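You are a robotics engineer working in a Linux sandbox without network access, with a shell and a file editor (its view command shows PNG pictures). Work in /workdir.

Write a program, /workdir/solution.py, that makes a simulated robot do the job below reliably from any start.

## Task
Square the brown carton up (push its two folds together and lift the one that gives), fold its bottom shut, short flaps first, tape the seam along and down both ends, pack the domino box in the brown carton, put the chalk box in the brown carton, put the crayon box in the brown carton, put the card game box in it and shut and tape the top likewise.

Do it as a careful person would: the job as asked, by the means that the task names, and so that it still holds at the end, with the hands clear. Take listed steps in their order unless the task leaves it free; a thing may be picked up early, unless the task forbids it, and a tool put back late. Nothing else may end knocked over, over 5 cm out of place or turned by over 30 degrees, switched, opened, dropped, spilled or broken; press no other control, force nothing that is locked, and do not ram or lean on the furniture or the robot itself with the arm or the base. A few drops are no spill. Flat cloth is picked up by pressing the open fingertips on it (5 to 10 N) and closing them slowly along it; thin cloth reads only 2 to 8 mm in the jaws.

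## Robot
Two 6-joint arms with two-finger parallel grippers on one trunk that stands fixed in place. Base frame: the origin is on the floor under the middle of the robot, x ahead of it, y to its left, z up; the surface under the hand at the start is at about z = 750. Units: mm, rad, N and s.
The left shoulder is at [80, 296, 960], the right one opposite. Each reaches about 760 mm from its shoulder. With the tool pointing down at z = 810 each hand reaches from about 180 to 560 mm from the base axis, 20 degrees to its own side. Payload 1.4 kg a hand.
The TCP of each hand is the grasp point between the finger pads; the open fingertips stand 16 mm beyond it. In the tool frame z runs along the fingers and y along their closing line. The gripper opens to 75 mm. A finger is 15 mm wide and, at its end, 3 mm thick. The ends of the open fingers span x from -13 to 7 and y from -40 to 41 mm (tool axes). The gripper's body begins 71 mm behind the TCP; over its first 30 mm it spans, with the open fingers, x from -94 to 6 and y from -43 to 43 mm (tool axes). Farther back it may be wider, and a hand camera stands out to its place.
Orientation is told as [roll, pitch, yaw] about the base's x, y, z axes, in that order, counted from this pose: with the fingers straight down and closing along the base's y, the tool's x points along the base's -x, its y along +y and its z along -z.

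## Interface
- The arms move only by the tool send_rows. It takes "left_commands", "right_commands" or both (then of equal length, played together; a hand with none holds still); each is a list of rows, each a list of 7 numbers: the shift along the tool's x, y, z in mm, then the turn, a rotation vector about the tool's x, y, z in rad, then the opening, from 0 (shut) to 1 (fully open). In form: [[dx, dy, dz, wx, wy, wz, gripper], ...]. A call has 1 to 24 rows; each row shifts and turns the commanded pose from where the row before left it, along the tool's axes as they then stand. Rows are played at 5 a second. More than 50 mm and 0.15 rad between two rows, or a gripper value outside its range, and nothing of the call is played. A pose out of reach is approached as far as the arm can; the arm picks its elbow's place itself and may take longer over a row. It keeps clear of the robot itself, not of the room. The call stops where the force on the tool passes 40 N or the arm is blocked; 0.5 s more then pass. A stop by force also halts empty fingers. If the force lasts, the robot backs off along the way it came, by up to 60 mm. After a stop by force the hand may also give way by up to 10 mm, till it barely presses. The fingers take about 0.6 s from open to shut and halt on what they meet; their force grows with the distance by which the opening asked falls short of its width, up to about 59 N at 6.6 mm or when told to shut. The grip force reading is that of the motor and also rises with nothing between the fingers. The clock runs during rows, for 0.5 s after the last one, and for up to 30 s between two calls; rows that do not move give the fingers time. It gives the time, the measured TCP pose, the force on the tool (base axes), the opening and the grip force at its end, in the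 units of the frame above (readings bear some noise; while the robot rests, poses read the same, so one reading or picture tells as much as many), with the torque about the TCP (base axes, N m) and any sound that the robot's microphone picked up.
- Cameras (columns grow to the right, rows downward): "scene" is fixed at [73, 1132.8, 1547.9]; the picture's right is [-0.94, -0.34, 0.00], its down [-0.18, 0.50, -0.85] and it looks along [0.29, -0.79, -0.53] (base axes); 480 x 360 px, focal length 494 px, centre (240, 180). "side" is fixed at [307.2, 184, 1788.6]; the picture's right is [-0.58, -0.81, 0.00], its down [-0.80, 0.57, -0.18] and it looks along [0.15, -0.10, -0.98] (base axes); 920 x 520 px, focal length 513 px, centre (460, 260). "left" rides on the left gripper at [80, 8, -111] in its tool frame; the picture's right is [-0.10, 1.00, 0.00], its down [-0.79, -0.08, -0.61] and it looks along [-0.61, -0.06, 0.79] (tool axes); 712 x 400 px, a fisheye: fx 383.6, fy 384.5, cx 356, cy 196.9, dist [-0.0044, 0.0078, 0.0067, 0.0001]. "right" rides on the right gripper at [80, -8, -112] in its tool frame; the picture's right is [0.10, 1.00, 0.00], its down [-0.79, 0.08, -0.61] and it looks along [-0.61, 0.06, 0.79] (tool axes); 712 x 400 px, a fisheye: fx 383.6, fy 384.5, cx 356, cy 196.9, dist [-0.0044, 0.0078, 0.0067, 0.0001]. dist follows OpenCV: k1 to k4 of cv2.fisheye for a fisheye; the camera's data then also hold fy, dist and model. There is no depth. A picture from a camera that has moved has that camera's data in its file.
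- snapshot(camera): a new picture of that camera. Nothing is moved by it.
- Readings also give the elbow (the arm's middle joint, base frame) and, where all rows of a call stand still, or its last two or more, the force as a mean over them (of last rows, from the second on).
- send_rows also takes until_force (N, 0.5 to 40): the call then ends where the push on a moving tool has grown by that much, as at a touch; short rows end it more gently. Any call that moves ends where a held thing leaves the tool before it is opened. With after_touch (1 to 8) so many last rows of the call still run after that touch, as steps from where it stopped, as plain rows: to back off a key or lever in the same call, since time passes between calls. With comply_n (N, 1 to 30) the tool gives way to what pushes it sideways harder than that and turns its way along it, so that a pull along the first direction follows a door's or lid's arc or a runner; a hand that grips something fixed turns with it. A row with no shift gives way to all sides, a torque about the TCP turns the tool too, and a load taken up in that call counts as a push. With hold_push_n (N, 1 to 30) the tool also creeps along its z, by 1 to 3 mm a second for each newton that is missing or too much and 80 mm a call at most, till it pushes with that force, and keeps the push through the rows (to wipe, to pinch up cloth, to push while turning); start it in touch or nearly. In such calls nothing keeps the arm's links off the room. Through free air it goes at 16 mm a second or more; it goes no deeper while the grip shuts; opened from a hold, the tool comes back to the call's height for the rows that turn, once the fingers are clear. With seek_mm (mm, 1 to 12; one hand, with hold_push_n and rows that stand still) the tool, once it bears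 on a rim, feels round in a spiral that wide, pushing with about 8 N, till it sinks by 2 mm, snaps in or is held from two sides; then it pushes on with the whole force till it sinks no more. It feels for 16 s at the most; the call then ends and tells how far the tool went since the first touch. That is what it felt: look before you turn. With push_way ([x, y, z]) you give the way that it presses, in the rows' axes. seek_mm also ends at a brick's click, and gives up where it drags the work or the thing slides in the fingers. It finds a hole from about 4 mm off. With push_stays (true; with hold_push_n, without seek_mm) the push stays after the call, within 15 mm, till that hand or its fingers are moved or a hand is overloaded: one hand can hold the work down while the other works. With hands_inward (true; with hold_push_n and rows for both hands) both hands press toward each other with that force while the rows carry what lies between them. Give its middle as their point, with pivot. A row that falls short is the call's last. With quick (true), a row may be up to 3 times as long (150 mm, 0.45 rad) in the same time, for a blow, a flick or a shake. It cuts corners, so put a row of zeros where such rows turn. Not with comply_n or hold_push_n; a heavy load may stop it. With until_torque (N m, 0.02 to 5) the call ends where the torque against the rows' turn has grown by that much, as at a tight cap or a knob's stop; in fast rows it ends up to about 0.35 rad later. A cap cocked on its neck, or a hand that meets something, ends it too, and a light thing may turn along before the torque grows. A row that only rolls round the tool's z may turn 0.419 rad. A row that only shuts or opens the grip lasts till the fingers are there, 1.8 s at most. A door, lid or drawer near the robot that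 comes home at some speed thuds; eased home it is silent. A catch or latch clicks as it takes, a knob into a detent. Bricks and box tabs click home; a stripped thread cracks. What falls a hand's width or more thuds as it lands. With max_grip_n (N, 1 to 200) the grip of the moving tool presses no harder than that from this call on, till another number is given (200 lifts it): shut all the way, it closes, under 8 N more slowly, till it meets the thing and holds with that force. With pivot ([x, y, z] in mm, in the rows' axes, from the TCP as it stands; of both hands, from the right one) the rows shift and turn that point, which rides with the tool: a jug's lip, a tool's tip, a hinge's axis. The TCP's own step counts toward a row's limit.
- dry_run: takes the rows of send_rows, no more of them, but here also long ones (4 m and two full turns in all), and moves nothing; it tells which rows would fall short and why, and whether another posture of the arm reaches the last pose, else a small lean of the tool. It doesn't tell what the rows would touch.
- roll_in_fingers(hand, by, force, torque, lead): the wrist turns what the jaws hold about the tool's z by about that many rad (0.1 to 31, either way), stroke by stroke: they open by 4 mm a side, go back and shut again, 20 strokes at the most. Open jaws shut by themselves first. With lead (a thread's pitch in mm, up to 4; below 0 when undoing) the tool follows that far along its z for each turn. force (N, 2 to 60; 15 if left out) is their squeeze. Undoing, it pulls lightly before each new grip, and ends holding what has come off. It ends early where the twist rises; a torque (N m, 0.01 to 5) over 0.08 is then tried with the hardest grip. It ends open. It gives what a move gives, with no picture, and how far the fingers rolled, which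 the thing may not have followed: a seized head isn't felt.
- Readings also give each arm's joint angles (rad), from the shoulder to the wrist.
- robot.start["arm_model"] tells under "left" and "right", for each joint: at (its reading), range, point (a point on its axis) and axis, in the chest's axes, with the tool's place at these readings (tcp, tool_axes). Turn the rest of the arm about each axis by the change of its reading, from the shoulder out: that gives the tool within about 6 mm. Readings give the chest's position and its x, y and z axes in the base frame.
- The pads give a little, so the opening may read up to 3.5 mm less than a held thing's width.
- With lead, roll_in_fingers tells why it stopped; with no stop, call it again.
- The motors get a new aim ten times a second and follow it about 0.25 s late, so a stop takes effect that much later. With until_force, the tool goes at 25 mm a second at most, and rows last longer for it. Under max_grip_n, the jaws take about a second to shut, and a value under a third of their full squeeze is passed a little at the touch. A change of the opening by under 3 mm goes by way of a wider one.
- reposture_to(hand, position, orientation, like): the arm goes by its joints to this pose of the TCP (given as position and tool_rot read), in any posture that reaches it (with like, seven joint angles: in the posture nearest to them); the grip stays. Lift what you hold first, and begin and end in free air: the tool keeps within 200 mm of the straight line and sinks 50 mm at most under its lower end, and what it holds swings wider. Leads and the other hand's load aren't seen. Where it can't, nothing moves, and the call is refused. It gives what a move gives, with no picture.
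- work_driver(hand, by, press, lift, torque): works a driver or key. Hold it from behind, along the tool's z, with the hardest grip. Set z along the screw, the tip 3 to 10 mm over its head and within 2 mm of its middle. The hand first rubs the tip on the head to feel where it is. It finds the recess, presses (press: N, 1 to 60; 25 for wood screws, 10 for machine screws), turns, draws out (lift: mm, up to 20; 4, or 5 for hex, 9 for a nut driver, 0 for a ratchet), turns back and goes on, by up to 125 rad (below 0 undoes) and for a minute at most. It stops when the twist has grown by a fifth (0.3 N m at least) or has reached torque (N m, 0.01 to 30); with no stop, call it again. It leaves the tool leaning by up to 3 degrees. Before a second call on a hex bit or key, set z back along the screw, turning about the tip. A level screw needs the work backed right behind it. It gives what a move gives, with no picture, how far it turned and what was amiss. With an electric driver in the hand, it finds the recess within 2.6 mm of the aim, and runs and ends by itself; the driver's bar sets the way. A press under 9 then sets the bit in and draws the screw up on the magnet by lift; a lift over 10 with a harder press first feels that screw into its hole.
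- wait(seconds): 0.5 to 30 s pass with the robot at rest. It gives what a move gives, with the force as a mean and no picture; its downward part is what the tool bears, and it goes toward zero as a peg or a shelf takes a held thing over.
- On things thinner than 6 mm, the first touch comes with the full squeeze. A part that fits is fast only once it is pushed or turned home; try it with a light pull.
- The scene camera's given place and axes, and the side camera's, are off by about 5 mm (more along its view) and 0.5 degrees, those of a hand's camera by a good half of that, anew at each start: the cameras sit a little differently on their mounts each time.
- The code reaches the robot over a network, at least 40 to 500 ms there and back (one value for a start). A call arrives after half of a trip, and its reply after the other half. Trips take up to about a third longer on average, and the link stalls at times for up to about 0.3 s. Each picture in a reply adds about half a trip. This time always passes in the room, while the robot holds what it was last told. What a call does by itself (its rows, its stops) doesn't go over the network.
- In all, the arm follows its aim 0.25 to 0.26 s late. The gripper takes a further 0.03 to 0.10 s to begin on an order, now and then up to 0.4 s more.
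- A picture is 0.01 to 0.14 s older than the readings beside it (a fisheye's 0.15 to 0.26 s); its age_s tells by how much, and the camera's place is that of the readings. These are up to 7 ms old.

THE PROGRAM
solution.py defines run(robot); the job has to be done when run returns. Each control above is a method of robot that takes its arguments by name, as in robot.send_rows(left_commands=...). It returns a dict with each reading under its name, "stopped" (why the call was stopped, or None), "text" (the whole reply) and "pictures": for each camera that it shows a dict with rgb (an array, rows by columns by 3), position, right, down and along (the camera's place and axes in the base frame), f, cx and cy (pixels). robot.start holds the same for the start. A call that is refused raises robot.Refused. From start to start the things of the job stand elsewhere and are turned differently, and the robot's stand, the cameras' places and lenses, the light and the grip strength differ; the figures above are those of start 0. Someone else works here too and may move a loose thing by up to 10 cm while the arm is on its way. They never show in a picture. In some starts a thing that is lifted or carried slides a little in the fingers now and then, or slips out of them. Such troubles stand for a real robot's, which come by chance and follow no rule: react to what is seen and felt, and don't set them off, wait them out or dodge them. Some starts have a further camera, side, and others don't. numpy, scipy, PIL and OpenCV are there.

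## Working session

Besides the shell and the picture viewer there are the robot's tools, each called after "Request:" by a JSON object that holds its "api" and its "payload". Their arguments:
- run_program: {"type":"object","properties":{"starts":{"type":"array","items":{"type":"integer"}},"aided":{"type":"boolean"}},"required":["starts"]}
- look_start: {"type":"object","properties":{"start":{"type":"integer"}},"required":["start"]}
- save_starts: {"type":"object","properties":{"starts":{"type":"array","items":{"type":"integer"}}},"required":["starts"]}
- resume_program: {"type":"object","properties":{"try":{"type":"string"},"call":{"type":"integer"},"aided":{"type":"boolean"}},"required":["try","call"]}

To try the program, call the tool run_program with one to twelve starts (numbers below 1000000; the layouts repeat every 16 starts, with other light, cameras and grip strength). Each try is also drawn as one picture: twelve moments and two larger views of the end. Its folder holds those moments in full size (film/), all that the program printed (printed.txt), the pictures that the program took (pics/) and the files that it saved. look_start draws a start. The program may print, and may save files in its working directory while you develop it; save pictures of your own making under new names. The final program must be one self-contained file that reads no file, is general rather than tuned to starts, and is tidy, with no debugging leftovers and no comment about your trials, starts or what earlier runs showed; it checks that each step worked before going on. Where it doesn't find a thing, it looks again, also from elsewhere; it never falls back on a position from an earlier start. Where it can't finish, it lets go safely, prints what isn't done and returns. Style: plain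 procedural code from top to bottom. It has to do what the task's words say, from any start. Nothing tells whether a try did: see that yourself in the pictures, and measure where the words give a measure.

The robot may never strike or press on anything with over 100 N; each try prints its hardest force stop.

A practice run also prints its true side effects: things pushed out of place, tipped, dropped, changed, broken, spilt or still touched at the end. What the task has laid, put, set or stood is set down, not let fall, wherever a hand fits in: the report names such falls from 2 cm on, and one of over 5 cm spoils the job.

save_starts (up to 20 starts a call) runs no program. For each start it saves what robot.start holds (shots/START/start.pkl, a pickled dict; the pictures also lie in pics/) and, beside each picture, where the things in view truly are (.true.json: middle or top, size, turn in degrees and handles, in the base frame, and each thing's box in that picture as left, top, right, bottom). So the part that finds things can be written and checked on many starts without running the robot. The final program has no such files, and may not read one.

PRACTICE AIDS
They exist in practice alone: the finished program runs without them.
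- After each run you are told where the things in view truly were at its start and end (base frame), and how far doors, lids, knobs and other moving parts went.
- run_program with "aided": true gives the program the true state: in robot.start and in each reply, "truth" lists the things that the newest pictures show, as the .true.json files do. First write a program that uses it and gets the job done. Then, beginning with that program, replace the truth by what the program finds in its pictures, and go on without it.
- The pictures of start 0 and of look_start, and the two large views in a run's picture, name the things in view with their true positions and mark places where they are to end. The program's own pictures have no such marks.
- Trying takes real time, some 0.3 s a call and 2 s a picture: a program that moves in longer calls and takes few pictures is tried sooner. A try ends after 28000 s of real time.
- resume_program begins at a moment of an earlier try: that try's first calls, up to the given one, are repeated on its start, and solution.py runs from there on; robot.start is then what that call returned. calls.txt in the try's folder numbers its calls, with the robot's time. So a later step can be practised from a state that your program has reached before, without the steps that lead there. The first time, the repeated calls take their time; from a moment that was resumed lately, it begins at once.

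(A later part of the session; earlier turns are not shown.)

```bash
cd /workdir; cat dev/v2.py; cat dev/aid.py
```

```text
"""vision harness for runs from 053 on"""
import sys,pickle,glob,copy,time,os
sys.path.insert(0,'/workdir/dev')
import numpy as np,cv2,aid,lay,steps,lib
from kin import *
J=aid.build(); W=J.world; UP=J.UP; ZERO=J.ZERO; fmt=aid.fmt
RUNS=sorted(r for r in (f.split('/')[-2] for f in glob.glob('/workdir/runs/*/looks.pkl')) if r>'054')
_c={}
def looks(run):
    if run not in _c:
        _c[run]=pickle.load(open(f'/workdir/runs/{run}/looks.pkl','rb'))
        for i,l in enumerate(_c[run]): l['run']=run; l['i']=i
    return _c[run]
def pic(l,c):
    p=l['pics'][c]; return {**p,'rgb':cv2.imread(f"/workdir/runs/{l['run']}/pics/{p['call']:03d}_{c}.png")[...,::-1].copy()}
def enter(l):
    J.arms.update(reply=l['reply'],held=l['held'],load={'left':None,'right':None},cameras=list(l['pics'])); W.clear(); W.update(copy.deepcopy(l['world']))
def views(l,cams=None):
    enter(l); return [J.as_view(c,pic(l,c)) for c in l['pics'] if not cams or c in cams]
def each(tag,runs=None):
    for run in runs or RUNS:
        for l in looks(run):
            if l['tag'].startswith(tag) or ('<'+tag) in l['tag']: yield l
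def nm(l): return f"{l['run'][:3]}_{l['run'].split('start')[1]}:{l['i']}"
def get(s):
    a,i=s.split(':'); a=a.split('_'); return looks(f'{a[0]}_start{a[1]}')[int(i)]
def tile(ims,path='/workdir/v/a.png',Wd=1500):
    w=max(i.shape[1] for i in ims); h=max(i.shape[0] for i in ims); n=max(1,min(len(ims),Wd//w)); O=np.zeros((h*((len(ims)+n-1)//n),w*n,3),np.uint8)
    for k,i in enumerate(ims): O[k//n*h:k//n*h+i.shape[0],k%n*w:k%n*w+i.shape[1]]=i
    cv2.imwrite(path,O)
def bgr(l,v): return pic(l,v['name'])['rgb'][...,::-1].copy()
def wire(im,v,faces,col=(255,0,255)):
    for f in faces:
        for a,b in zip(f,np.roll(f,1,0)):
            uv=J.project(v,np.linspace(a,b,12))
            if np.abs(uv).max()<3000: cv2.polylines(im,[np.round(uv*16).astype(np.int32)],False,col,1,cv2.LINE_AA,4)
    return im
def crop(im,v,p,half=(180,130),zoom=1):
    u=J.project(v,p[None])[0]; M=np.float32([[zoom,0,half[0]-u[0]*zoom],[0,zoom,half[1]-u[1]*zoom]]); return cv2.warpAffine(im,M,(2*half[0],2*half[1]),flags=cv2.INTER_CUBIC)
def tbox(l,n): t=l['alltruth'][n]; return J.flat(t['centre']),t['yaw']
def tcarton(l): return aid.true_carton(J,l['truth'],l['alltruth'])
def err(got,true,per=180): return V(*(got[0]-true[0])[:2],J.wrapped(got[1]-true[1],per))
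"""dev wrapper: builds the job from src/, adds logging, checkpoints, and checks vision against the truth"""
import sys,pickle,os,types,time,copy
sys.path.insert(0,'/workdir/dev')
import numpy as np, cv2, lib, steps
from kin import *
cv2.setNumThreads(1)
np.set_printoptions(precision=1,suppress=True,linewidth=200)
FILES=('a_motion.py','b_vision.py','c_steps.py')
def build(vision=True):
    J=types.ModuleType('job')
    for f in FILES: exec(compile(open(f'/workdir/src/{f}').read(),f,'exec'),J.__dict__)
    return J
class Spy:
    def __init__(s,r,n=0): s.r=r; s.start=r.start; s.n=n; s.last=r.start; s.truth={}; s.pics=[]; s.cur={}; s.fresh={}; s.shots={}; s.note(r.start)
    def note(s,r):
        if 'left_position' in r: s.last=r
        for t in r.get('truth') or []: s.truth[t['name']]=s.fresh[t['name']]=t
        s.cur={t['name']:t for t in r.get('truth') or []} or s.cur
    def T(s): return s.cur
    @property
    def Refused(s): return getattr(s.r,'Refused',KeyError)
    def __getattr__(s,k):
        def f(**kw):
            try: r=getattr(s.r,k)(**kw)
            finally: s.n+=1
            s.note(r)
            if k=='snapshot': s.shots[kw['camera']]={**{a:b for a,b in r['pictures'][kw['camera']].items() if a!='rgb'},'call':s.n}
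            s.hook(k,kw,r)
            return r
        return f
class TT:
    def __init__(s,t): s.t=t
    def T(s): return s.t
def fmt(v,n=0): return ' '.join(f'{x:.{n}f}' for x in v)
def state(spy):
    T=spy.T(); o=steps.cpose(spy) if T else None; g=lambda n:(f"{T['brown carton '+n]['now']:.0f}" if 'brown carton '+n in T else '?')
    if o is None: return ''
    return f"C {fmt(o[0])} top {o[1][0,0]:.2f} {o[1][1,0]:.2f} {o[1][2,0]:.2f} az {degrees(atan2(o[1][1,1],o[1][0,1]))%180:.0f} th {o[2]:.0f} b "+' '.join(g(k+' bottom flap') for k in('left','right','front','back'))+' t '+' '.join(g(k+' top flap') for k in('left','right','front','back'))
def callers(depth=1):
    f=sys._getframe(depth); names=[]
    while f:
        if f.f_code.co_filename in FILES[1:] and not f.f_code.co_name.startswith(('<','attempt','look_round')): names.append(f'{f.f_code.co_name}:{f.f_lineno}')
        f=f.f_back
    return names
def true_gun(J,T):
    g=T['red tape gun']; return J.flat(np.array(g['centre'])+Rz(radians(g['yaw']))@V(31,7.5,0)),g['yaw']
def true_carton(J,T,allT):
    """posture and numbers"""
    o=steps.cpose(TT(T)) or steps.cpose(TT(allT)); c,R,th=o
    g=lambda n,end:allT.get(f'brown carton {n} {end} flap',{'now':0})['now']
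    a=degrees(atan2(R[1,1],R[0,1]))%180
    if abs(R[2,0])>0.7:
        end='bottom' if R[2,0]<0 else 'top'
        return (J.BOTTOM_UP_Z if R[2,0]<0 else J.UPRIGHT_Z),[*c[:2],a,th,g('front',end),g('left',end),g('back',end),g('right',end)]
    if max(g('front','bottom'),g('back','bottom'))>60: return J.ON_SIDE,[*c[:2],a]
    return J.LYING,[*(c-R@V(0,-70*cos(radians(th)),70*sin(radians(th))))[:2],a-90,th]
def fake_layer(J,spy):
    W=J.world
    def survey():
        for _ in zip(range(4),J.lookouts()): pass
        import lay; k=int(os.environ['LAY'])%16; W['board']=V(*lay.BOARD[k],0),0.
        T={**lay.truth(k+16),**lay.truth(k)}; T.setdefault('red tape gun',{'centre':[lay.BOARD[k][0]+9,lay.BOARD[k][1]-360,788],'yaw':0})
        for n in J.BOXES: W['boxes'][n]=J.flat(T[n]['centre']),T[n]['yaw']
        W['gun']=true_gun(J,T); t=T['brown carton inside']; y=t['yaw']+90; J.note_carton(J.LYING,[*(np.array(t['top'])+Rz(radians(y))@V(45,0,0))[:2],y,0.])
        rng=np.random.default_rng(int(os.environ['LAY']))
        for h in J.HANDS: W['faults'][h]=J.HAND_FAULTS*rng.normal(size=12)*float(os.environ.get('OFF',0)); J.accept_pose(h,1.)
    def see_carton(p,*others):
        if p==J.LYING: J.note_carton(p,[*W['tube'][0][:2],*W['tube'][1:]])
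        else: J.note_carton(p,[*W['carton'][0][:2],W['carton'][1]]+([] if p==J.ON_SIDE else [89,*W['flaps'][p]]))
        return []
    put=J.set_box_down
    def set_box_down(hand,aim):
        f=sys._getframe(1).f_locals; W['boxes'][f['name']]=f['centre'],f['yaw']; put(hand,aim)
    yes=lambda *a:True
    J.__dict__.update(look=lambda *a:[],survey=survey,see_carton=see_carton,tube_stays=yes,see_box=yes,find_box=yes,see_gun=yes,find_gun=yes,handle_stays=yes,
                      roller_error=lambda v:J.ZERO,colour_share=lambda *a:1.,set_box_down=set_box_down)
def shadow_layer(J,spy,mend):
    W=J.world; O=dict(J.__dict__); out=open('vis.txt','w'); aided=bool(spy.truth)
    def say(what,bad,*t):
        d=W.pop('debug',None); d=str(d) if d is None or isinstance(d,(list,tuple)) else f'{d:.2f}'
        d=__import__('re').sub(r'np.float64|array| ','',__import__('re').sub(r'(\.\d\d)\d+',r'\1',d))
        print(len(spy.pics)-1,f'c{spy.n}','FAIL' if bad else 'ok',what,*t,d[:110],f'cpu{time.process_time()-clock[0]:.0f}',file=out,flush=True); clock[0]=time.process_time()
    clock=[time.process_time()]
    def look(*a):
        spy.fresh={}; spy.shots={}; views=O['look'](*a)
        spy.pics.append(dict(tag='<'.join(n.split(':')[0] for n in callers()[:4]),n=spy.n,pics=spy.shots,truth=dict(spy.fresh),alltruth=dict(spy.truth),world=copy.deepcopy(W),
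                             held=copy.deepcopy(J.arms['held']),reply={k:v for k,v in spy.last.items() if k not in('pictures','truth')}))
        pickle.dump(spy.pics,open('looks.pkl','wb'))
        return views
    def find_board(views):
        ok=O['find_board'](views); say('board',not ok,*( [fmt(W['board'][0][:2],1),fmt([W['board'][1]],1)]+[fmt(W['faults'][h][6:],1)+' |' for h in J.HANDS] if ok else [])); return ok
    def locate_carton(views,postures):
        ok=O['locate_carton'](views,postures); p=W.get('posture')
        got=[] if not ok else [*W['tube'][0][:2],*W['tube'][1:]] if p==J.LYING else [*W['carton'][0][:2],W['carton'][1],*W['flaps'][p]]
        if not aided: say(f'carton {p}',not ok,fmt(got)); return ok
        tp,tn=true_carton(J,spy.fresh,spy.truth); e=[got[0]-tn[0],got[1]-tn[1],J.wrapped(got[2]-tn[2],180)] if ok else [0,0,0]
        bad=not ok or p!=tp or hypot(*e[:2])>13 or abs(e[2])>4
        if ok and p==tp==J.LYING: e.append(got[3]-tn[3]); bad|=abs(e[3])>6
        fl=''
        if ok and p==tp and len(tn)>4:
            fl=f'flaps {fmt(got[3:])} true {fmt(tn[4:])}'; bad|=max(abs(min(got[3+k::2])-min(tn[4+k::2])) for k in(0,1))>14
        say(f'carton {p}'+(f' true {tp}' if p!=tp else ''),bad,'e',fmt(e,1),fl)
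        if bad and mend and tp in postures: J.note_carton(tp,tn); return True
        return ok
    def locate_box(views,name,places):
        ok=O['locate_box'](views,name,places)
        if not aided or name not in spy.truth: say(name,not ok,*([fmt([*W['boxes'][name][0][:2],W['boxes'][name][1]]),W['sizes'][name]] if ok else [])); return ok
        t=spy.truth[name]; true=J.flat(t['centre']),t['yaw']; e=[*(W['boxes'][name][0]-true[0])[:2],J.wrapped(W['boxes'][name][1]-true[1],180)] if ok else [0,0,0]
        flat=t.get('tilt',0)<10; bad=not ok or hypot(*e[:2])>7 or abs(e[2])>7 or flat!=(W['sizes'][name]==J.BOXES[name])
        say(name+' '+callers()[0].split(':')[0],bad,'e',fmt(e,1),'' if flat else f"tilt {t['tilt']}")
        if bad and mend and flat: W['boxes'][name]=true; W['sizes'][name]=J.BOXES[name]; return True
        return ok
    def locate_gun(views,places):
        ok=O['locate_gun'](views,places)
        if not aided or 'red tape gun' not in spy.truth: say('gun',not ok,*([fmt([*W['gun'][0][:2],W['gun'][1]])] if ok else [])); return ok
        true=true_gun(J,spy.truth); e=[*(W['gun'][0]-true[0])[:2],J.wrapped(W['gun'][1]-true[1])] if ok else [0,0,0]; bad=not ok or hypot(*e[:2])>10 or abs(e[2])>5
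        say('gun',bad,'e',fmt(e,1))
        if bad and mend: W['gun']=true; return True
        return ok
    def roller_error(views):
        got=O['roller_error'](views); e=got*0
        if aided: e=got-(lib.true_gun(spy.truth['red tape gun'],J.pose('right')[1]@J.gun_grip(True)[1].T)[0]-J.roller_position())
        say('roller',np.linalg.norm(e)>9,fmt(got,1),'e',fmt(e,1)); return got
    def check(name,truth):
        def f(*a):
            got=O[name](*a); t=truth(*a) if aided else True; say(name,got!=t,got); return t if mend and aided else got
        return f
    def tube_true(): tn=true_carton(J,spy.fresh,spy.truth)[1]; return bool(np.linalg.norm(tn[:2]-W['tube'][0][:2])<15)
    def taped(level): return min(spy.truth[f"brown carton {n} {'bottom' if level==J.BOTTOM_UP_Z else 'top'} flap"]['now'] for n in('front','back'))>80
    def packed(name): return bool(J.gap(J.flat(np.array(spy.truth[name]['centre']))[None],(*W['carton'],(200,140)))<0)
    off=J.back_off
    def back_off():
        say('back_off',True,repr(sys.exc_info()[1])[:150],'<'.join(f'{f.name}:{f.lineno}' for f in __import__('traceback').extract_tb(sys.exc_info()[2])[::-1] if f.filename==FILES[2])[:80]); off()
    J.__dict__.update(look=look,find_board=find_board,locate_carton=locate_carton,locate_box=locate_box,locate_gun=locate_gun,roller_error=roller_error,back_off=back_off,
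        tube_stays=check('tube_stays',tube_true),handle_stays=check('handle_stays',lambda:bool(np.linalg.norm(true_gun(J,spy.truth)[0]-W['gun'][0])<12)),
        is_taped=check('is_taped',taped),is_packed=check('is_packed',packed))
def make(mend=True,frm=None,steps_=None,patch=None):
    """frm=(run,step): go on from that run's checkpoint"""
    def run(robot):
        fake=type(robot).__name__=='Fake2'; J=build(); spy=Spy(robot); J.begin(spy); first=0; marks={}
        fake_layer(J,spy) if fake else shadow_layer(J,spy,mend)
        if frm:
            marks=pickle.load(open(f'/workdir/runs/{frm[0]}/marks.pkl','rb')); m=marks[frm[1]]; first=frm[1]; marks={k:v for k,v in marks.items() if k<first}
            J.world.update(m['world']); J.arms.update(m['arms']); spy.n=m['n']; spy.truth={**m['truth'],**spy.truth}
        if patch: patch(J,spy)
        out=open('trace.txt','w')
        def hook(k,kw,r):
            if fake: return robot.check(J,k,kw)
            if k=='snapshot': return
            names=callers(); hs=[h for h in J.HANDS if h+'_commands' in kw or kw.get('hand')==h]; J.arms['reply']=r
            goal={**{h:J.arms['aim'][h] for h in hs},**{h:w[-1] for h,w in sys._getframe(2).f_locals.get('rows',{}).items()}}
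            s=f"{spy.n} t{r['clock']:.0f} {'REPOSTURE '*(k=='reposture_to')}{'<'.join(names[:2])} "+' '.join(f"{h[0]}[{fmt(J.pose(h)[0]-goal[h][0])} F {fmt(r[h+'_wrist_force'])} w{J.jaw_width(h):.0f}]" for h in hs)+' | '+state(spy)
            g=spy.T().get('red tape gun')
            if g and J.arms['load']['right'] and J.world['carton'] and any(n.startswith('run_tape') for n in names):
                o=steps.cpose(spy); e=J.heading(J.world['carton'][1]); A=np.array([e,np.cross(e,lib.UP),lib.UP])
                if o: s+=' roller '+fmt(A@(lib.true_gun(g,J.pose('right')[1]@J.gun_grip(True)[1].T)[0]-o[0]-lib.UP*52.3))
            for n in list(J.BOXES)+['red tape gun']*(not J.arms['load']['right']):
                if n in spy.T():
                    t=spy.T()[n]
                    if np.abs(np.array(t['centre'])-seen.get(n,0)).max()>1.5: s+=f" {n[:4]} {fmt(t['centre'])} y{t['yaw']:.0f} t{t.get('tilt',0):.0f}"
                    seen[n]=np.array(t['centre'])
            s+=' '+' '.join(l[:150] for l in r['text'].split('\n') if l.startswith(('heard','stopped')) or 'reach' in l)
            print(s,file=out,flush=True)
        seen={}; spy.hook=hook
        def marked(i,step):
            def f():
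                marks[i]=dict(n=spy.n,world=copy.deepcopy(J.world),arms={k:copy.deepcopy(v) for k,v in J.arms.items() if k not in('robot','reply')},truth=copy.deepcopy(spy.truth),reply={k:v for k,v in spy.last.items() if k!='pictures'})
                pickle.dump(marks,open('marks.pkl','wb')); print('STEP',i,'call',spy.n,'t',spy.last['clock'],file=out,flush=True)
                try: step()
                except J.Trouble:
                    if fake: print(''.join(__import__('traceback').format_exc().splitlines(True)[-7:]))
                    raise
            return f
        job=J.JOB+[('end',lambda:None)]
        J.JOB[:]=[(w,marked(i,step if i<(steps_ or 99) else lambda:None)) for i,(w,step) in enumerate(job) if first<=i<=(steps_ or 99)]
        J.begin=lambda r:None
        if fake:
            off=J.back_off
            def back_off(): print('# back_off',repr(sys.exc_info()[1]),[f'{f.name}:{f.lineno}' for f in __import__('traceback').extract_tb(sys.exc_info()[2]) if f.filename==FILES[2]][-2:]); off()
            J.back_off=back_off
        J.run(spy)
        if not fake: print('t',spy.last['clock'],'cpu',round(time.process_time()),'MB',__import__('resource').getrusage(0).ru_maxrss//1024,state(spy))
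    return run
```

```bash
cd /workdir; cat src/a_motion.py
```

```text
"""Squares up a flat carton, tapes its bottom, packs four boxes in it and tapes its top.

Lengths are in mm, forces in N and angles in degrees, apart from joint angles (rad).
An aim is (position, axes, opening, force): a pose of a hand and the force it is to exert there.
"""
import re
from contextlib import suppress
from functools import partial
from itertools import chain, product
from math import acos, asin, atan2, cos, degrees, hypot, pi, radians, sin

import cv2
import numpy as np
from scipy.linalg import block_diag
from scipy.spatial.transform import Rotation

ZERO = np.zeros(3)
UP = np.array([0., 0., 1.])
HANDS = ('left', 'right')
CAMERAS = HANDS + ('scene', 'side')
SIDE = {'left': 1, 'right': -1}

ARM_BASE = {'left': np.array([60., 300., 960.]), 'right': np.array([60., -300., 960.])}
JOINT_LOW = np.array([-2.58, -1.536, 0.35, -1.536, -1.536, -2.059])
JOINT_HIGH = np.array([2.58, 2.059, 3.054, 1.536, 1.536, 2.059])
JOINT_STIFFNESS = np.array([80., 80., 80., 10., 10., 10.])
STRAIGHT_ELBOW = atan2(60, 245)
GAUGED_JOINTS = np.array([0., 0.8, 1.1, 1.24, 0., 0.])
WRIST_TO_TCP = np.array([44., 0., 166.3])
HAND_OUTLINE = np.array([(x, y, z) for x in (-94, -44, 6) for y in (-43, 43) for z in (-71, -101)]
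                        + [(x, y, z) for x, z in ((98, -105), (98, -135), (-94, -55), (-50, -30)) for y in (-14, 14)]
                        + [(40, 0, -117), (-80, 0, -170), (-10, 0, -170), (-44, 0, -235), (0, 40, 16), (0, -40, 16)], float)
BEAM = (np.array([40., 0., 0.]), 0., (240., 840.), 885.)
NOTHING = (ZERO, 0., (1., 1.), 0.)

BOARD_TOP = 759.
BOARD_SIZE = (400., 880.)
LENGTH, WIDTH, HEIGHT, FLAP = 203.4, 143.4, 94., 70.
# The carton's postures; those in which it stands are told by the height of its middle.
LYING, ON_SIDE, BOTTOM_UP_Z, UPRIGHT_Z = 'lying', 'on its side', BOARD_TOP + 121, BOARD_TOP + 52.3
TAPING_HEADING = 153.
CREASE_TIME = 8.
CLAMP_FORCE = 6.
BOX_GRIP = 30.
BOXES = {'domino box': (115., 46., 36.), 'chalk box': (85., 45., 30.),
         'crayon box': (95., 50., 28.), 'card game box': (82., 54., 24.)}
# For each box: its place along the carton, and the hand's pitch as it grips.
PACKING = {'domino box': (58., 8), 'chalk box': (-58., 20), 'crayon box': (0., 20), 'card game box': (0., 0)}

GUN_HUB = np.array([-110., 57.5, 0.])
GUN_HANDLE = np.array([-195., 32., -3.])
GUN_OUTLINE = np.array([(x, y, z) for x, y in ((12, 0), (-12, 35), (-60, 80), (-110, 112), (-110, 0), (-290, 32))
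                        for z in (-25, 25)], float)
GUN_LYING_Z = BOARD_TOP + 27

# Brightness, warmth (red against blue) and greenness of a colour.
CHANNELS = np.array([[1, 1, 1], [1, 0, -1], [-0.577, 1.154, -0.577]])
# Hue, its tolerance, and the least strength of a colour.
COLOURS = {'cardboard': (2, 20, 0.085), 'tape': (1, 10, 0.235), 'red': (-26, 13, 0.2), 'domino box': (-26, 14, 0.16),
           'chalk box': (95, 30, 0.08), 'crayon box': (20, 11, 0.24), 'card game box': (185, 25, 0.1)}
EDGE_HUES = {'mat': 180, **{colour: hue for colour, (hue, _, _) in COLOURS.items()}}
# How far a camera may be off: in its mount (place, turn) and its arm's joints, and from one picture to the next.
FIXED_FAULTS = np.array([3., 3., 5., 0.35, 0.35, 0.35, 0, 0, 0, 0, 0, 0])
HAND_FAULTS = np.array([2., 2., 3., 0.25, 0.25, 0.25, 0.35, 0.25, 0.5, 2.2, 1.6, 2.])
FIXED_JITTER, HAND_JITTER = np.repeat([1., 0.08], 3), np.repeat([2., 0.4], 3)
# Joint angles of the left arm from which its camera overlooks the board; the right arm takes the mirror image.
LOOKOUTS = np.array([(-0.3, 0., 1.6, 1.45, 0., 0.), (-0.15, -0.15, 1.95, 1.5, 0., 0.), (-0.2, 0.2, 1.6, 1.45, 0.35, -0.9),
                     (-0.35, 0.1, 1.6, 1.5, -0.3, 0.8), (-0.35, 0.5, 1.5, 1.3, 0., 0.), (0.1, 0., 1.5, 1.5, 0., 0.)])
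NO_SHAPE = np.zeros((0, 4, 3))
LINK = 45 * np.vstack([np.eye(3), -np.eye(3), np.array(list(product((-0.6, 0.6), repeat=3)))])

arms = {}
world = {}


class Trouble(Exception):
    """A step could not be carried through."""


class Stopped(Trouble):
    """A move could not be made to its end."""


# ---------------------------------------------------------------- geometry

def vec(*parts):
    return np.array(parts, float)


def unit(v):
    return v / np.linalg.norm(v)


def flat(v):
    return vec(v[0], v[1], 0)


def bearing(v):
    return degrees(atan2(v[1], v[0]))


def heading(angle):
    return vec(cos(radians(angle)), sin(radians(angle)), 0)


def wrapped(angle, period=360.):
    return (angle + period / 2) % period - period / 2


def about_x(angle):
    c, s = cos(radians(angle)), sin(radians(angle))
    return np.array([[1, 0, 0], [0, c, -s], [0, s, c]])


def about_y(angle):
    c, s = cos(radians(angle)), sin(radians(angle))
    return np.array([[c, 0, s], [0, 1, 0], [-s, 0, c]])


def about_z(angle):
    c, s = cos(radians(angle)), sin(radians(angle))
    return np.array([[c, -s, 0], [s, c, 0], [0, 0, 1]])


def about(axis, angle):
    return Rotation.from_rotvec(axis * radians(angle)).as_matrix()


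def turn_between(a, b):
    return Rotation.from_matrix(a.T @ b).as_rotvec()


def blend(a, b, share):
    return a @ Rotation.from_rotvec(turn_between(a, b) * share).as_matrix()


def axes(z, x):
    z = unit(z)
    x = unit(x - z * (x @ z))
    return np.column_stack([x, np.cross(z, x), z])


def block(low, high):
    return np.array([(x, y, z) for x in (low[0], high[0]) for y in (low[1], high[1]) for z in (low[2], high[2])], float)


def box_corners(name, centre, yaw):
    length, width, height = world['sizes'][name]
    return flat(centre) + block((-length / 2, -width / 2, BOARD_TOP), (length / 2, width / 2, BOARD_TOP + height)) @ about_z(yaw).T


def leaning(way, lean):
    """Tool axes that point down and by lean toward way, with the camera on the low side."""
    return axes(way * sin(radians(lean)) - UP * cos(radians(lean)), -way - UP * 0.5)


def fingertip(point, tool, opening=0., force=ZERO, edge=-3.):
    """The aim that puts the fingers' ends, at x = edge, on a point."""
    return point - tool @ vec(edge, 0, 16), tool, opening, force


def shifted(aim, shift):
    return aim[0] + shift, aim[1], aim[2], ZERO


def backed(aim, distance):
    return shifted(aim, -aim[1][:, 2] * distance)


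# ---------------------------------------------------------------- arm model

def arm_chain(hand, joints):
    """Pose of the tool, and each joint's axis and a point on it."""
    j = np.degrees(joints)
    turret = about_z(j[0])
    shoulder = ARM_BASE[hand] + turret[:, 0] * 20
    elbow = shoulder + (turret @ about_y(j[1]))[:, 2] * 264
    fore = elbow + turret @ about_y(j[1] + j[2]) @ vec(-60, 0, 245)
    pitched = turret @ about_y(j[1] + j[2] + j[3])
    wrist = fore + pitched[:, 2] * 74
    tool = pitched @ about_x(j[4]) @ about_z(j[5])
    hinges = [(UP, ARM_BASE[hand]), (turret[:, 1], shoulder), (turret[:, 1], elbow), (turret[:, 1], fore),
              (pitched[:, 0], wrist), (tool[:, 2], wrist)]
    return wrist + tool @ WRIST_TO_TCP, tool, hinges


def arm_joints(hand, position, tool):
    """Joint angles for a pose; for a pose that is too far off, the elbow is bent past straight."""
    wrist = position - tool @ WRIST_TO_TCP - ARM_BASE[hand]
    local = about_z(-bearing(wrist)) @ tool
    sway = -asin(min(1., max(-1., local[1, 2])))
    pitch = atan2(local[0, 2], local[2, 2])
    rest = (about_y(degrees(pitch)) @ about_x(degrees(sway))).T @ local
    out, high = hypot(wrist[0], wrist[1]) - 20 - 74 * sin(pitch), wrist[2] - 74 * cos(pitch)
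    upper, fore = 264., hypot(245, 60)
    stretch = (out ** 2 + high ** 2 - upper ** 2 - fore ** 2) / (2 * upper * fore)
    bend = acos(min(1., max(-1., stretch))) - max(0., stretch - 1)
    shoulder = atan2(out, high) - atan2(fore * sin(bend), upper + fore * cos(bend))
    elbow = bend + STRAIGHT_ELBOW
    return vec(radians(bearing(wrist)), shoulder, elbow, wrapped(pitch - shoulder - elbow, 2 * pi), sway, atan2(rest[1, 0], rest[0, 0]))


def margin(hand, aim):
    """How far, in rad, the joints keep from their limits at an aim; of the arm's spare length, 50 mm count as 1 rad."""
    joints = arm_joints(hand, aim[0], aim[1]) - np.radians(world['faults'][hand][6:])
    spare, bend = np.minimum(joints - JOINT_LOW, JOINT_HIGH - joints), joints[2] - STRAIGHT_ELBOW
    return min(*spare[[0, 1, 3, 4, 5]], JOINT_HIGH[2] - joints[2], 2.6 * bend, 1.3 * bend ** 2)


def within_reach(hand, aim, axis=None):
    """The aim, tilted outward about the fingers' ends by as little as the arm needs."""
    tip = aim[0] + aim[1][:, 2] * 16
    if axis is None:
        axis = np.cross(unit(flat(tip - ARM_BASE[hand])), UP)
    tried = []
    for tilt in range(0, 60, 3):
        tool = about(axis, tilt) @ aim[1]
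        tried.append((tip - tool[:, 2] * 16, tool, aim[2], aim[3]))
        if margin(hand, tried[-1]) > 0.2:
            break
    return max(tried, key=partial(margin, hand))


def arm_errors(hand):
    """By how much the joints truly stand beyond their readings, and the shift that hides this where the arm was gauged."""
    offsets = np.radians(world['faults'][hand][6:])
    return offsets, arm_chain(hand, GAUGED_JOINTS)[0] - arm_chain(hand, GAUGED_JOINTS + offsets)[0]


def sprung_pose(hand, aim):
    """The pose to command so that the soft joints reach the aim, give its force and carry the hand's load."""
    position, tool, _, force = aim
    load, torque = arms['load'][hand], ZERO
    if load is not None:
        weight, centre, contact = load
        torque = np.cross(tool @ centre, UP * weight) + np.cross(tool @ contact, force)
        force = force + UP * weight
    offsets, shift = arm_errors(hand)
    joints = arm_joints(hand, position - shift, tool)
    efforts = [axis @ (np.cross(position - point, force) + torque) / 1000 for axis, point in arm_chain(hand, joints)[2]]
    joints = joints + np.array(efforts) / JOINT_STIFFNESS - offsets
    joints += vec(0, -0.5, 1, -0.5, 0, 0) * max(0., JOINT_LOW[2] + 0.01 - joints[2])
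    return arm_chain(hand, np.clip(joints, JOINT_LOW + 0.01, JOINT_HIGH - 0.01))[:2]


# ---------------------------------------------------------------- moving

def read_pose(hand):
    reply = arms['reply']
    tool = Rotation.from_euler('xyz', reply[hand + '_tool_rot']).as_matrix() @ np.diag([-1., 1., -1.])
    return np.array(reply[hand + '_position'], float), tool


def pose(hand):
    offsets, shift = arm_errors(hand)
    position, tool, _ = arm_chain(hand, arm_joints(hand, *read_pose(hand)) + offsets)
    return position + shift, tool


def tip_position(hand):
    position, tool = pose(hand)
    return position + tool @ vec(-3, 0, 16)


def jaw_width(hand):
    return arms['reply'][hand + '_gripper_width']


def accept_pose(hand, opening):
    arms['sent'][hand] = read_pose(hand)
    arms['aim'][hand] = (*pose(hand), opening, ZERO)


def regain_pose(hand):
    """After a stop the commanded pose is known only roughly; set it anew, in free air."""
    position, tool = sprung_pose(hand, arms['aim'][hand])
    angles = Rotation.from_matrix(tool @ np.diag([-1., 1., -1.])).as_euler('xyz')
    with suppress(arms['robot'].Refused):
        arms['reply'] = arms['robot'].reposture_to(hand=hand, position=position.tolist(), orientation=angles.tolist(),
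                                                   like=list(arms['reply'][hand + '_joint angles']))
        arms['sent'][hand] = position, tool
        arms['astray'].discard(hand)


def move(step=30., rest=0, turn=0.12, grip_force=None, **ways):
    """Lead the named hands together through their lists of aims, in rows of at most step mm."""
    rows = {hand: [arms['aim'][hand]] for hand in ways}
    for leg in range(max(len(way) for way in ways.values())):
        spans = {hand: (rows[hand][-1], way[min(leg, len(way) - 1)]) for hand, way in ways.items()}
        count = 1
        for hand, (a, b) in spans.items():
            start, end = sprung_pose(hand, a), sprung_pose(hand, b)
            count = max(count, int(np.linalg.norm(end[0] - start[0]) / step + 0.999),
                        int(np.linalg.norm(turn_between(start[1], end[1])) / turn + 0.999))
        for hand, (a, b) in spans.items():
            opening = a[2] if b[2] is None else b[2]
            rows[hand] += [(a[0] + (b[0] - a[0]) * k, blend(a[1], b[1], k), opening, a[3] + (b[3] - a[3]) * k)
                           for k in np.arange(1, count + 1) / count]
    for hand in ways:
        rows[hand] = rows[hand][1:] + [rows[hand][-1]] * rest
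        if min(margin(hand, aim) for aim in rows[hand]) < -0.12:
            raise Stopped(f'the {hand} hand cannot reach')
    for first in range(0, max(map(len, rows.values())), 24):
        if not play({hand: rows[hand][first:first + 24] for hand in ways}, grip_force):
            if max(np.linalg.norm(arms['aim'][hand][0] - rows[hand][-1][0]) for hand in ways) > 30:
                raise Stopped('an arm fell short')
            return


def move_both(stations, **pace):
    move(**{hand: [station[hand] for station in stations] for hand in HANDS}, **pace)


def rows_to_commands(hand, rows):
    """The robot's commands for rows of aims, and the poses that it is told by them."""
    commands, poses = [], []
    position, tool = arms['sent'][hand]
    for aim in rows:
        target = sprung_pose(hand, aim)
        shift, turn = tool.T @ (target[0] - position), turn_between(tool, target[1])
        shift *= min(1., 49.5 / (np.linalg.norm(shift) + 1e-9))
        turn *= min(1., 0.149 / (np.linalg.norm(turn) + 1e-9))
        position, tool = position + tool @ shift, tool @ Rotation.from_rotvec(turn).as_matrix()
        commands.append([*map(float, shift), *map(float, turn), float(aim[2])])
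        poses.append((position, tool))
    return commands, poses


def play(rows, grip_force):
    """Send one call's rows of aims; gives whether all of them were reached."""
    call, poses = {'max_grip_n': grip_force} if grip_force else {}, {}
    for hand in rows:
        call[hand + '_commands'], poses[hand] = rows_to_commands(hand, rows[hand])
    reply = arms['reply'] = arms['robot'].send_rows(**call)
    short = re.search(r'out of reach\D*(\d+)', reply['text'])
    last = int(short[1]) - 1 if short else -1
    for hand in rows:
        arms['aim'][hand], arms['sent'][hand] = rows[hand][last], poses[hand][last]
        if reply['stopped']:
            accept_pose(hand, rows[hand][last][2])
    if short or reply['stopped']:
        arms['astray'] = set(HANDS)
    if reply['stopped']:
        raise Stopped(reply['stopped'])
    return not short


def distance_to_block(points, centre, yaw, size, top):
    """How far each point lies outside an upright block; below 0 it is inside."""
    local = (points - flat(centre)) @ about_z(yaw)
    beyond = np.stack([abs(local[..., 0]) - size[0] / 2, abs(local[..., 1]) - size[1] / 2, local[..., 2] - top], -1)
    return np.linalg.norm(np.maximum(beyond, 0), axis=-1) + np.minimum(beyond.max(axis=-1), 0)


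def left_fence():
    """The room left of the board, where tall things stand."""
    if world['board'] is None:
        return NOTHING
    centre, yaw = world['board']
    return centre + about_z(yaw) @ vec(100, BOARD_SIZE[1] / 2 + 225, 0), yaw, (560., 400.), 990.


def hand_points(hand, position, tool):
    return position + np.vstack([HAND_OUTLINE, *arms['held'][hand]]) @ tool.T


def curve(controls, shares):
    a, b, c, d = controls
    return [a * (1 - k) ** 3 + 3 * b * k * (1 - k) ** 2 + 3 * c * k * k * (1 - k) + d * k ** 3 for k in shares]


def free_way(hand, goal, other_way):
    """Control points, in joint angles, of a way to an aim that bows up or aside as far as the obstacles need."""
    a, d = arm_joints(hand, *arms['aim'][hand][:2]), arm_joints(hand, *goal[:2])
    shares = np.linspace(0, 1, 16)
    other = HANDS[hand == 'left']
    others = np.array([hand_points(other, *arm_chain(other, joints)[:2]) for joints in curve(other_way, shares)])

    def cost(controls):
        way = curve(controls, shares)
        points = np.array([hand_points(hand, *arm_chain(hand, joints)[:2]) for joints in way])
        rooms = [distance_to_block(points, *obstacle).min(axis=1) for obstacle in (BEAM, world['bulk'], left_fence())]
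        rooms.append(points[..., 2].min(axis=1) - BOARD_TOP - 60)
        rooms.append(np.linalg.norm(points[:, :, None] - others[:, None], axis=3).min(axis=(1, 2)) - 40)
        return (np.maximum(0, 40 - np.array(rooms)) ** 2).sum() + 60 * np.linalg.norm(np.diff(way, axis=0), axis=1).sum()

    def options(joints, toward):
        plain = joints + (toward - joints) / 3
        bows = [vec(turn, -rise, -rise * bend, rise * (1 + bend) * keep, 0, 0) for turn in (0, 0.4, -0.4)
                for rise, bend, keep in ((0, 0, 0), (0.4, 0, 1), (0.3, 1, 0.5), (0.7, 0.3, 0.7))]
        return [plain] + [np.clip(joints + bow, JOINT_LOW + 0.05, JOINT_HIGH - 0.05) for bow in bows[1:]]

    controls = [a, options(a, d)[0], options(d, a)[0], d]
    for _ in range(2):
        controls = min(([a, b, controls[2], d] for b in options(a, d)), key=cost)
        controls = min(([a, controls[1], c, d] for c in options(d, a)), key=cost)
    return controls


def swing(**goals):
    """Take the named hands to their aims by the joints, through free air."""
    ways = {}
    for hand in HANDS:
        goal = goals.get(hand, arms['aim'][hand])
        ways[hand] = np.linspace(arm_joints(hand, *arms['aim'][hand][:2]), arm_joints(hand, *goal[:2]), 4)
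    fine = np.linspace(0, 1, 60)
    effort = 1e-6
    for hand, goal in goals.items():
        ways[hand] = free_way(hand, goal, ways[HANDS[hand == 'left']])
        poses = [arm_chain(hand, joints)[:2] for joints in curve(ways[hand], fine)]
        effort = np.maximum(effort, [max(np.linalg.norm(b[0] - a[0]) / 42, np.linalg.norm(turn_between(a[1], b[1])) / 0.135)
                                     for a, b in zip(poses, poses[1:])])
    done = np.concatenate([[0], np.cumsum(effort)])
    shares = np.interp(np.linspace(0, done[-1], int(done[-1]) + 2)[1:], done, fine)
    move(step=48, turn=0.147, **{hand: [(*arm_chain(hand, joints)[:2], goal[2], ZERO) for joints in curve(ways[hand], shares)]
                                 for hand, goal in goals.items()})
    for hand in arms['astray'] & set(goals):
        regain_pose(hand)


def settle(hand, aim, slack=2.):
    """Work off the joints' friction until the hand stands at the aim; gives the offset that it took."""
    offset = arms['aim'][hand][0] - aim[0]
    for _ in range(3):
        error = aim[0] - pose(hand)[0]
        if np.linalg.norm(error) < slack or np.linalg.norm(offset + error) > 20 or margin(hand, shifted(aim, offset + error)) < -0.1:
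            break
        offset = offset + error
        move(**{hand: [shifted(aim, offset)]})
    return offset


def set_jaws(hand, opening, force=None):
    position, tool, _, push = arms['aim'][hand]
    move(rest=1, grip_force=force, **{hand: [(position, tool, opening, push)]})


def dwell(seconds):
    arms['reply'] = arms['robot'].wait(seconds=seconds)


def watch_aim(hand, spot):
    """A raised pose, clear of the work, from which the hand's camera overlooks a spot."""
    joints = vec(radians(bearing(spot - ARM_BASE[hand])), -0.15, np.interp(world['bulk'][3], [870, 1000], [1.62, 1.4]), 1.47, 0, 0)
    return (*arm_chain(hand, joints)[:2], 1., ZERO)


def withdraw(*hands):
    swing(**{hand: watch_aim(hand, world['spot']) for hand in hands})


def make_way(hand, spot):
    """Turn the other arm aside if it stands where this one has to reach."""
    other = HANDS[hand == 'left']
    line = np.linspace(ARM_BASE[hand], spot, 12)[:, :2]

    def room(aim):
        return np.linalg.norm(hand_points(other, *aim[:2])[:, None, :2] - line, axis=2).min()

    if room(arms['aim'][other]) < 130:
        aims = [watch_aim(other, ARM_BASE[other] + heading(SIDE[hand] * turn)) for turn in (40, 30, 20, 10, 0)]
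        swing(**{other: next((aim for aim in aims if room(aim) > 140), aims[-1])})
```

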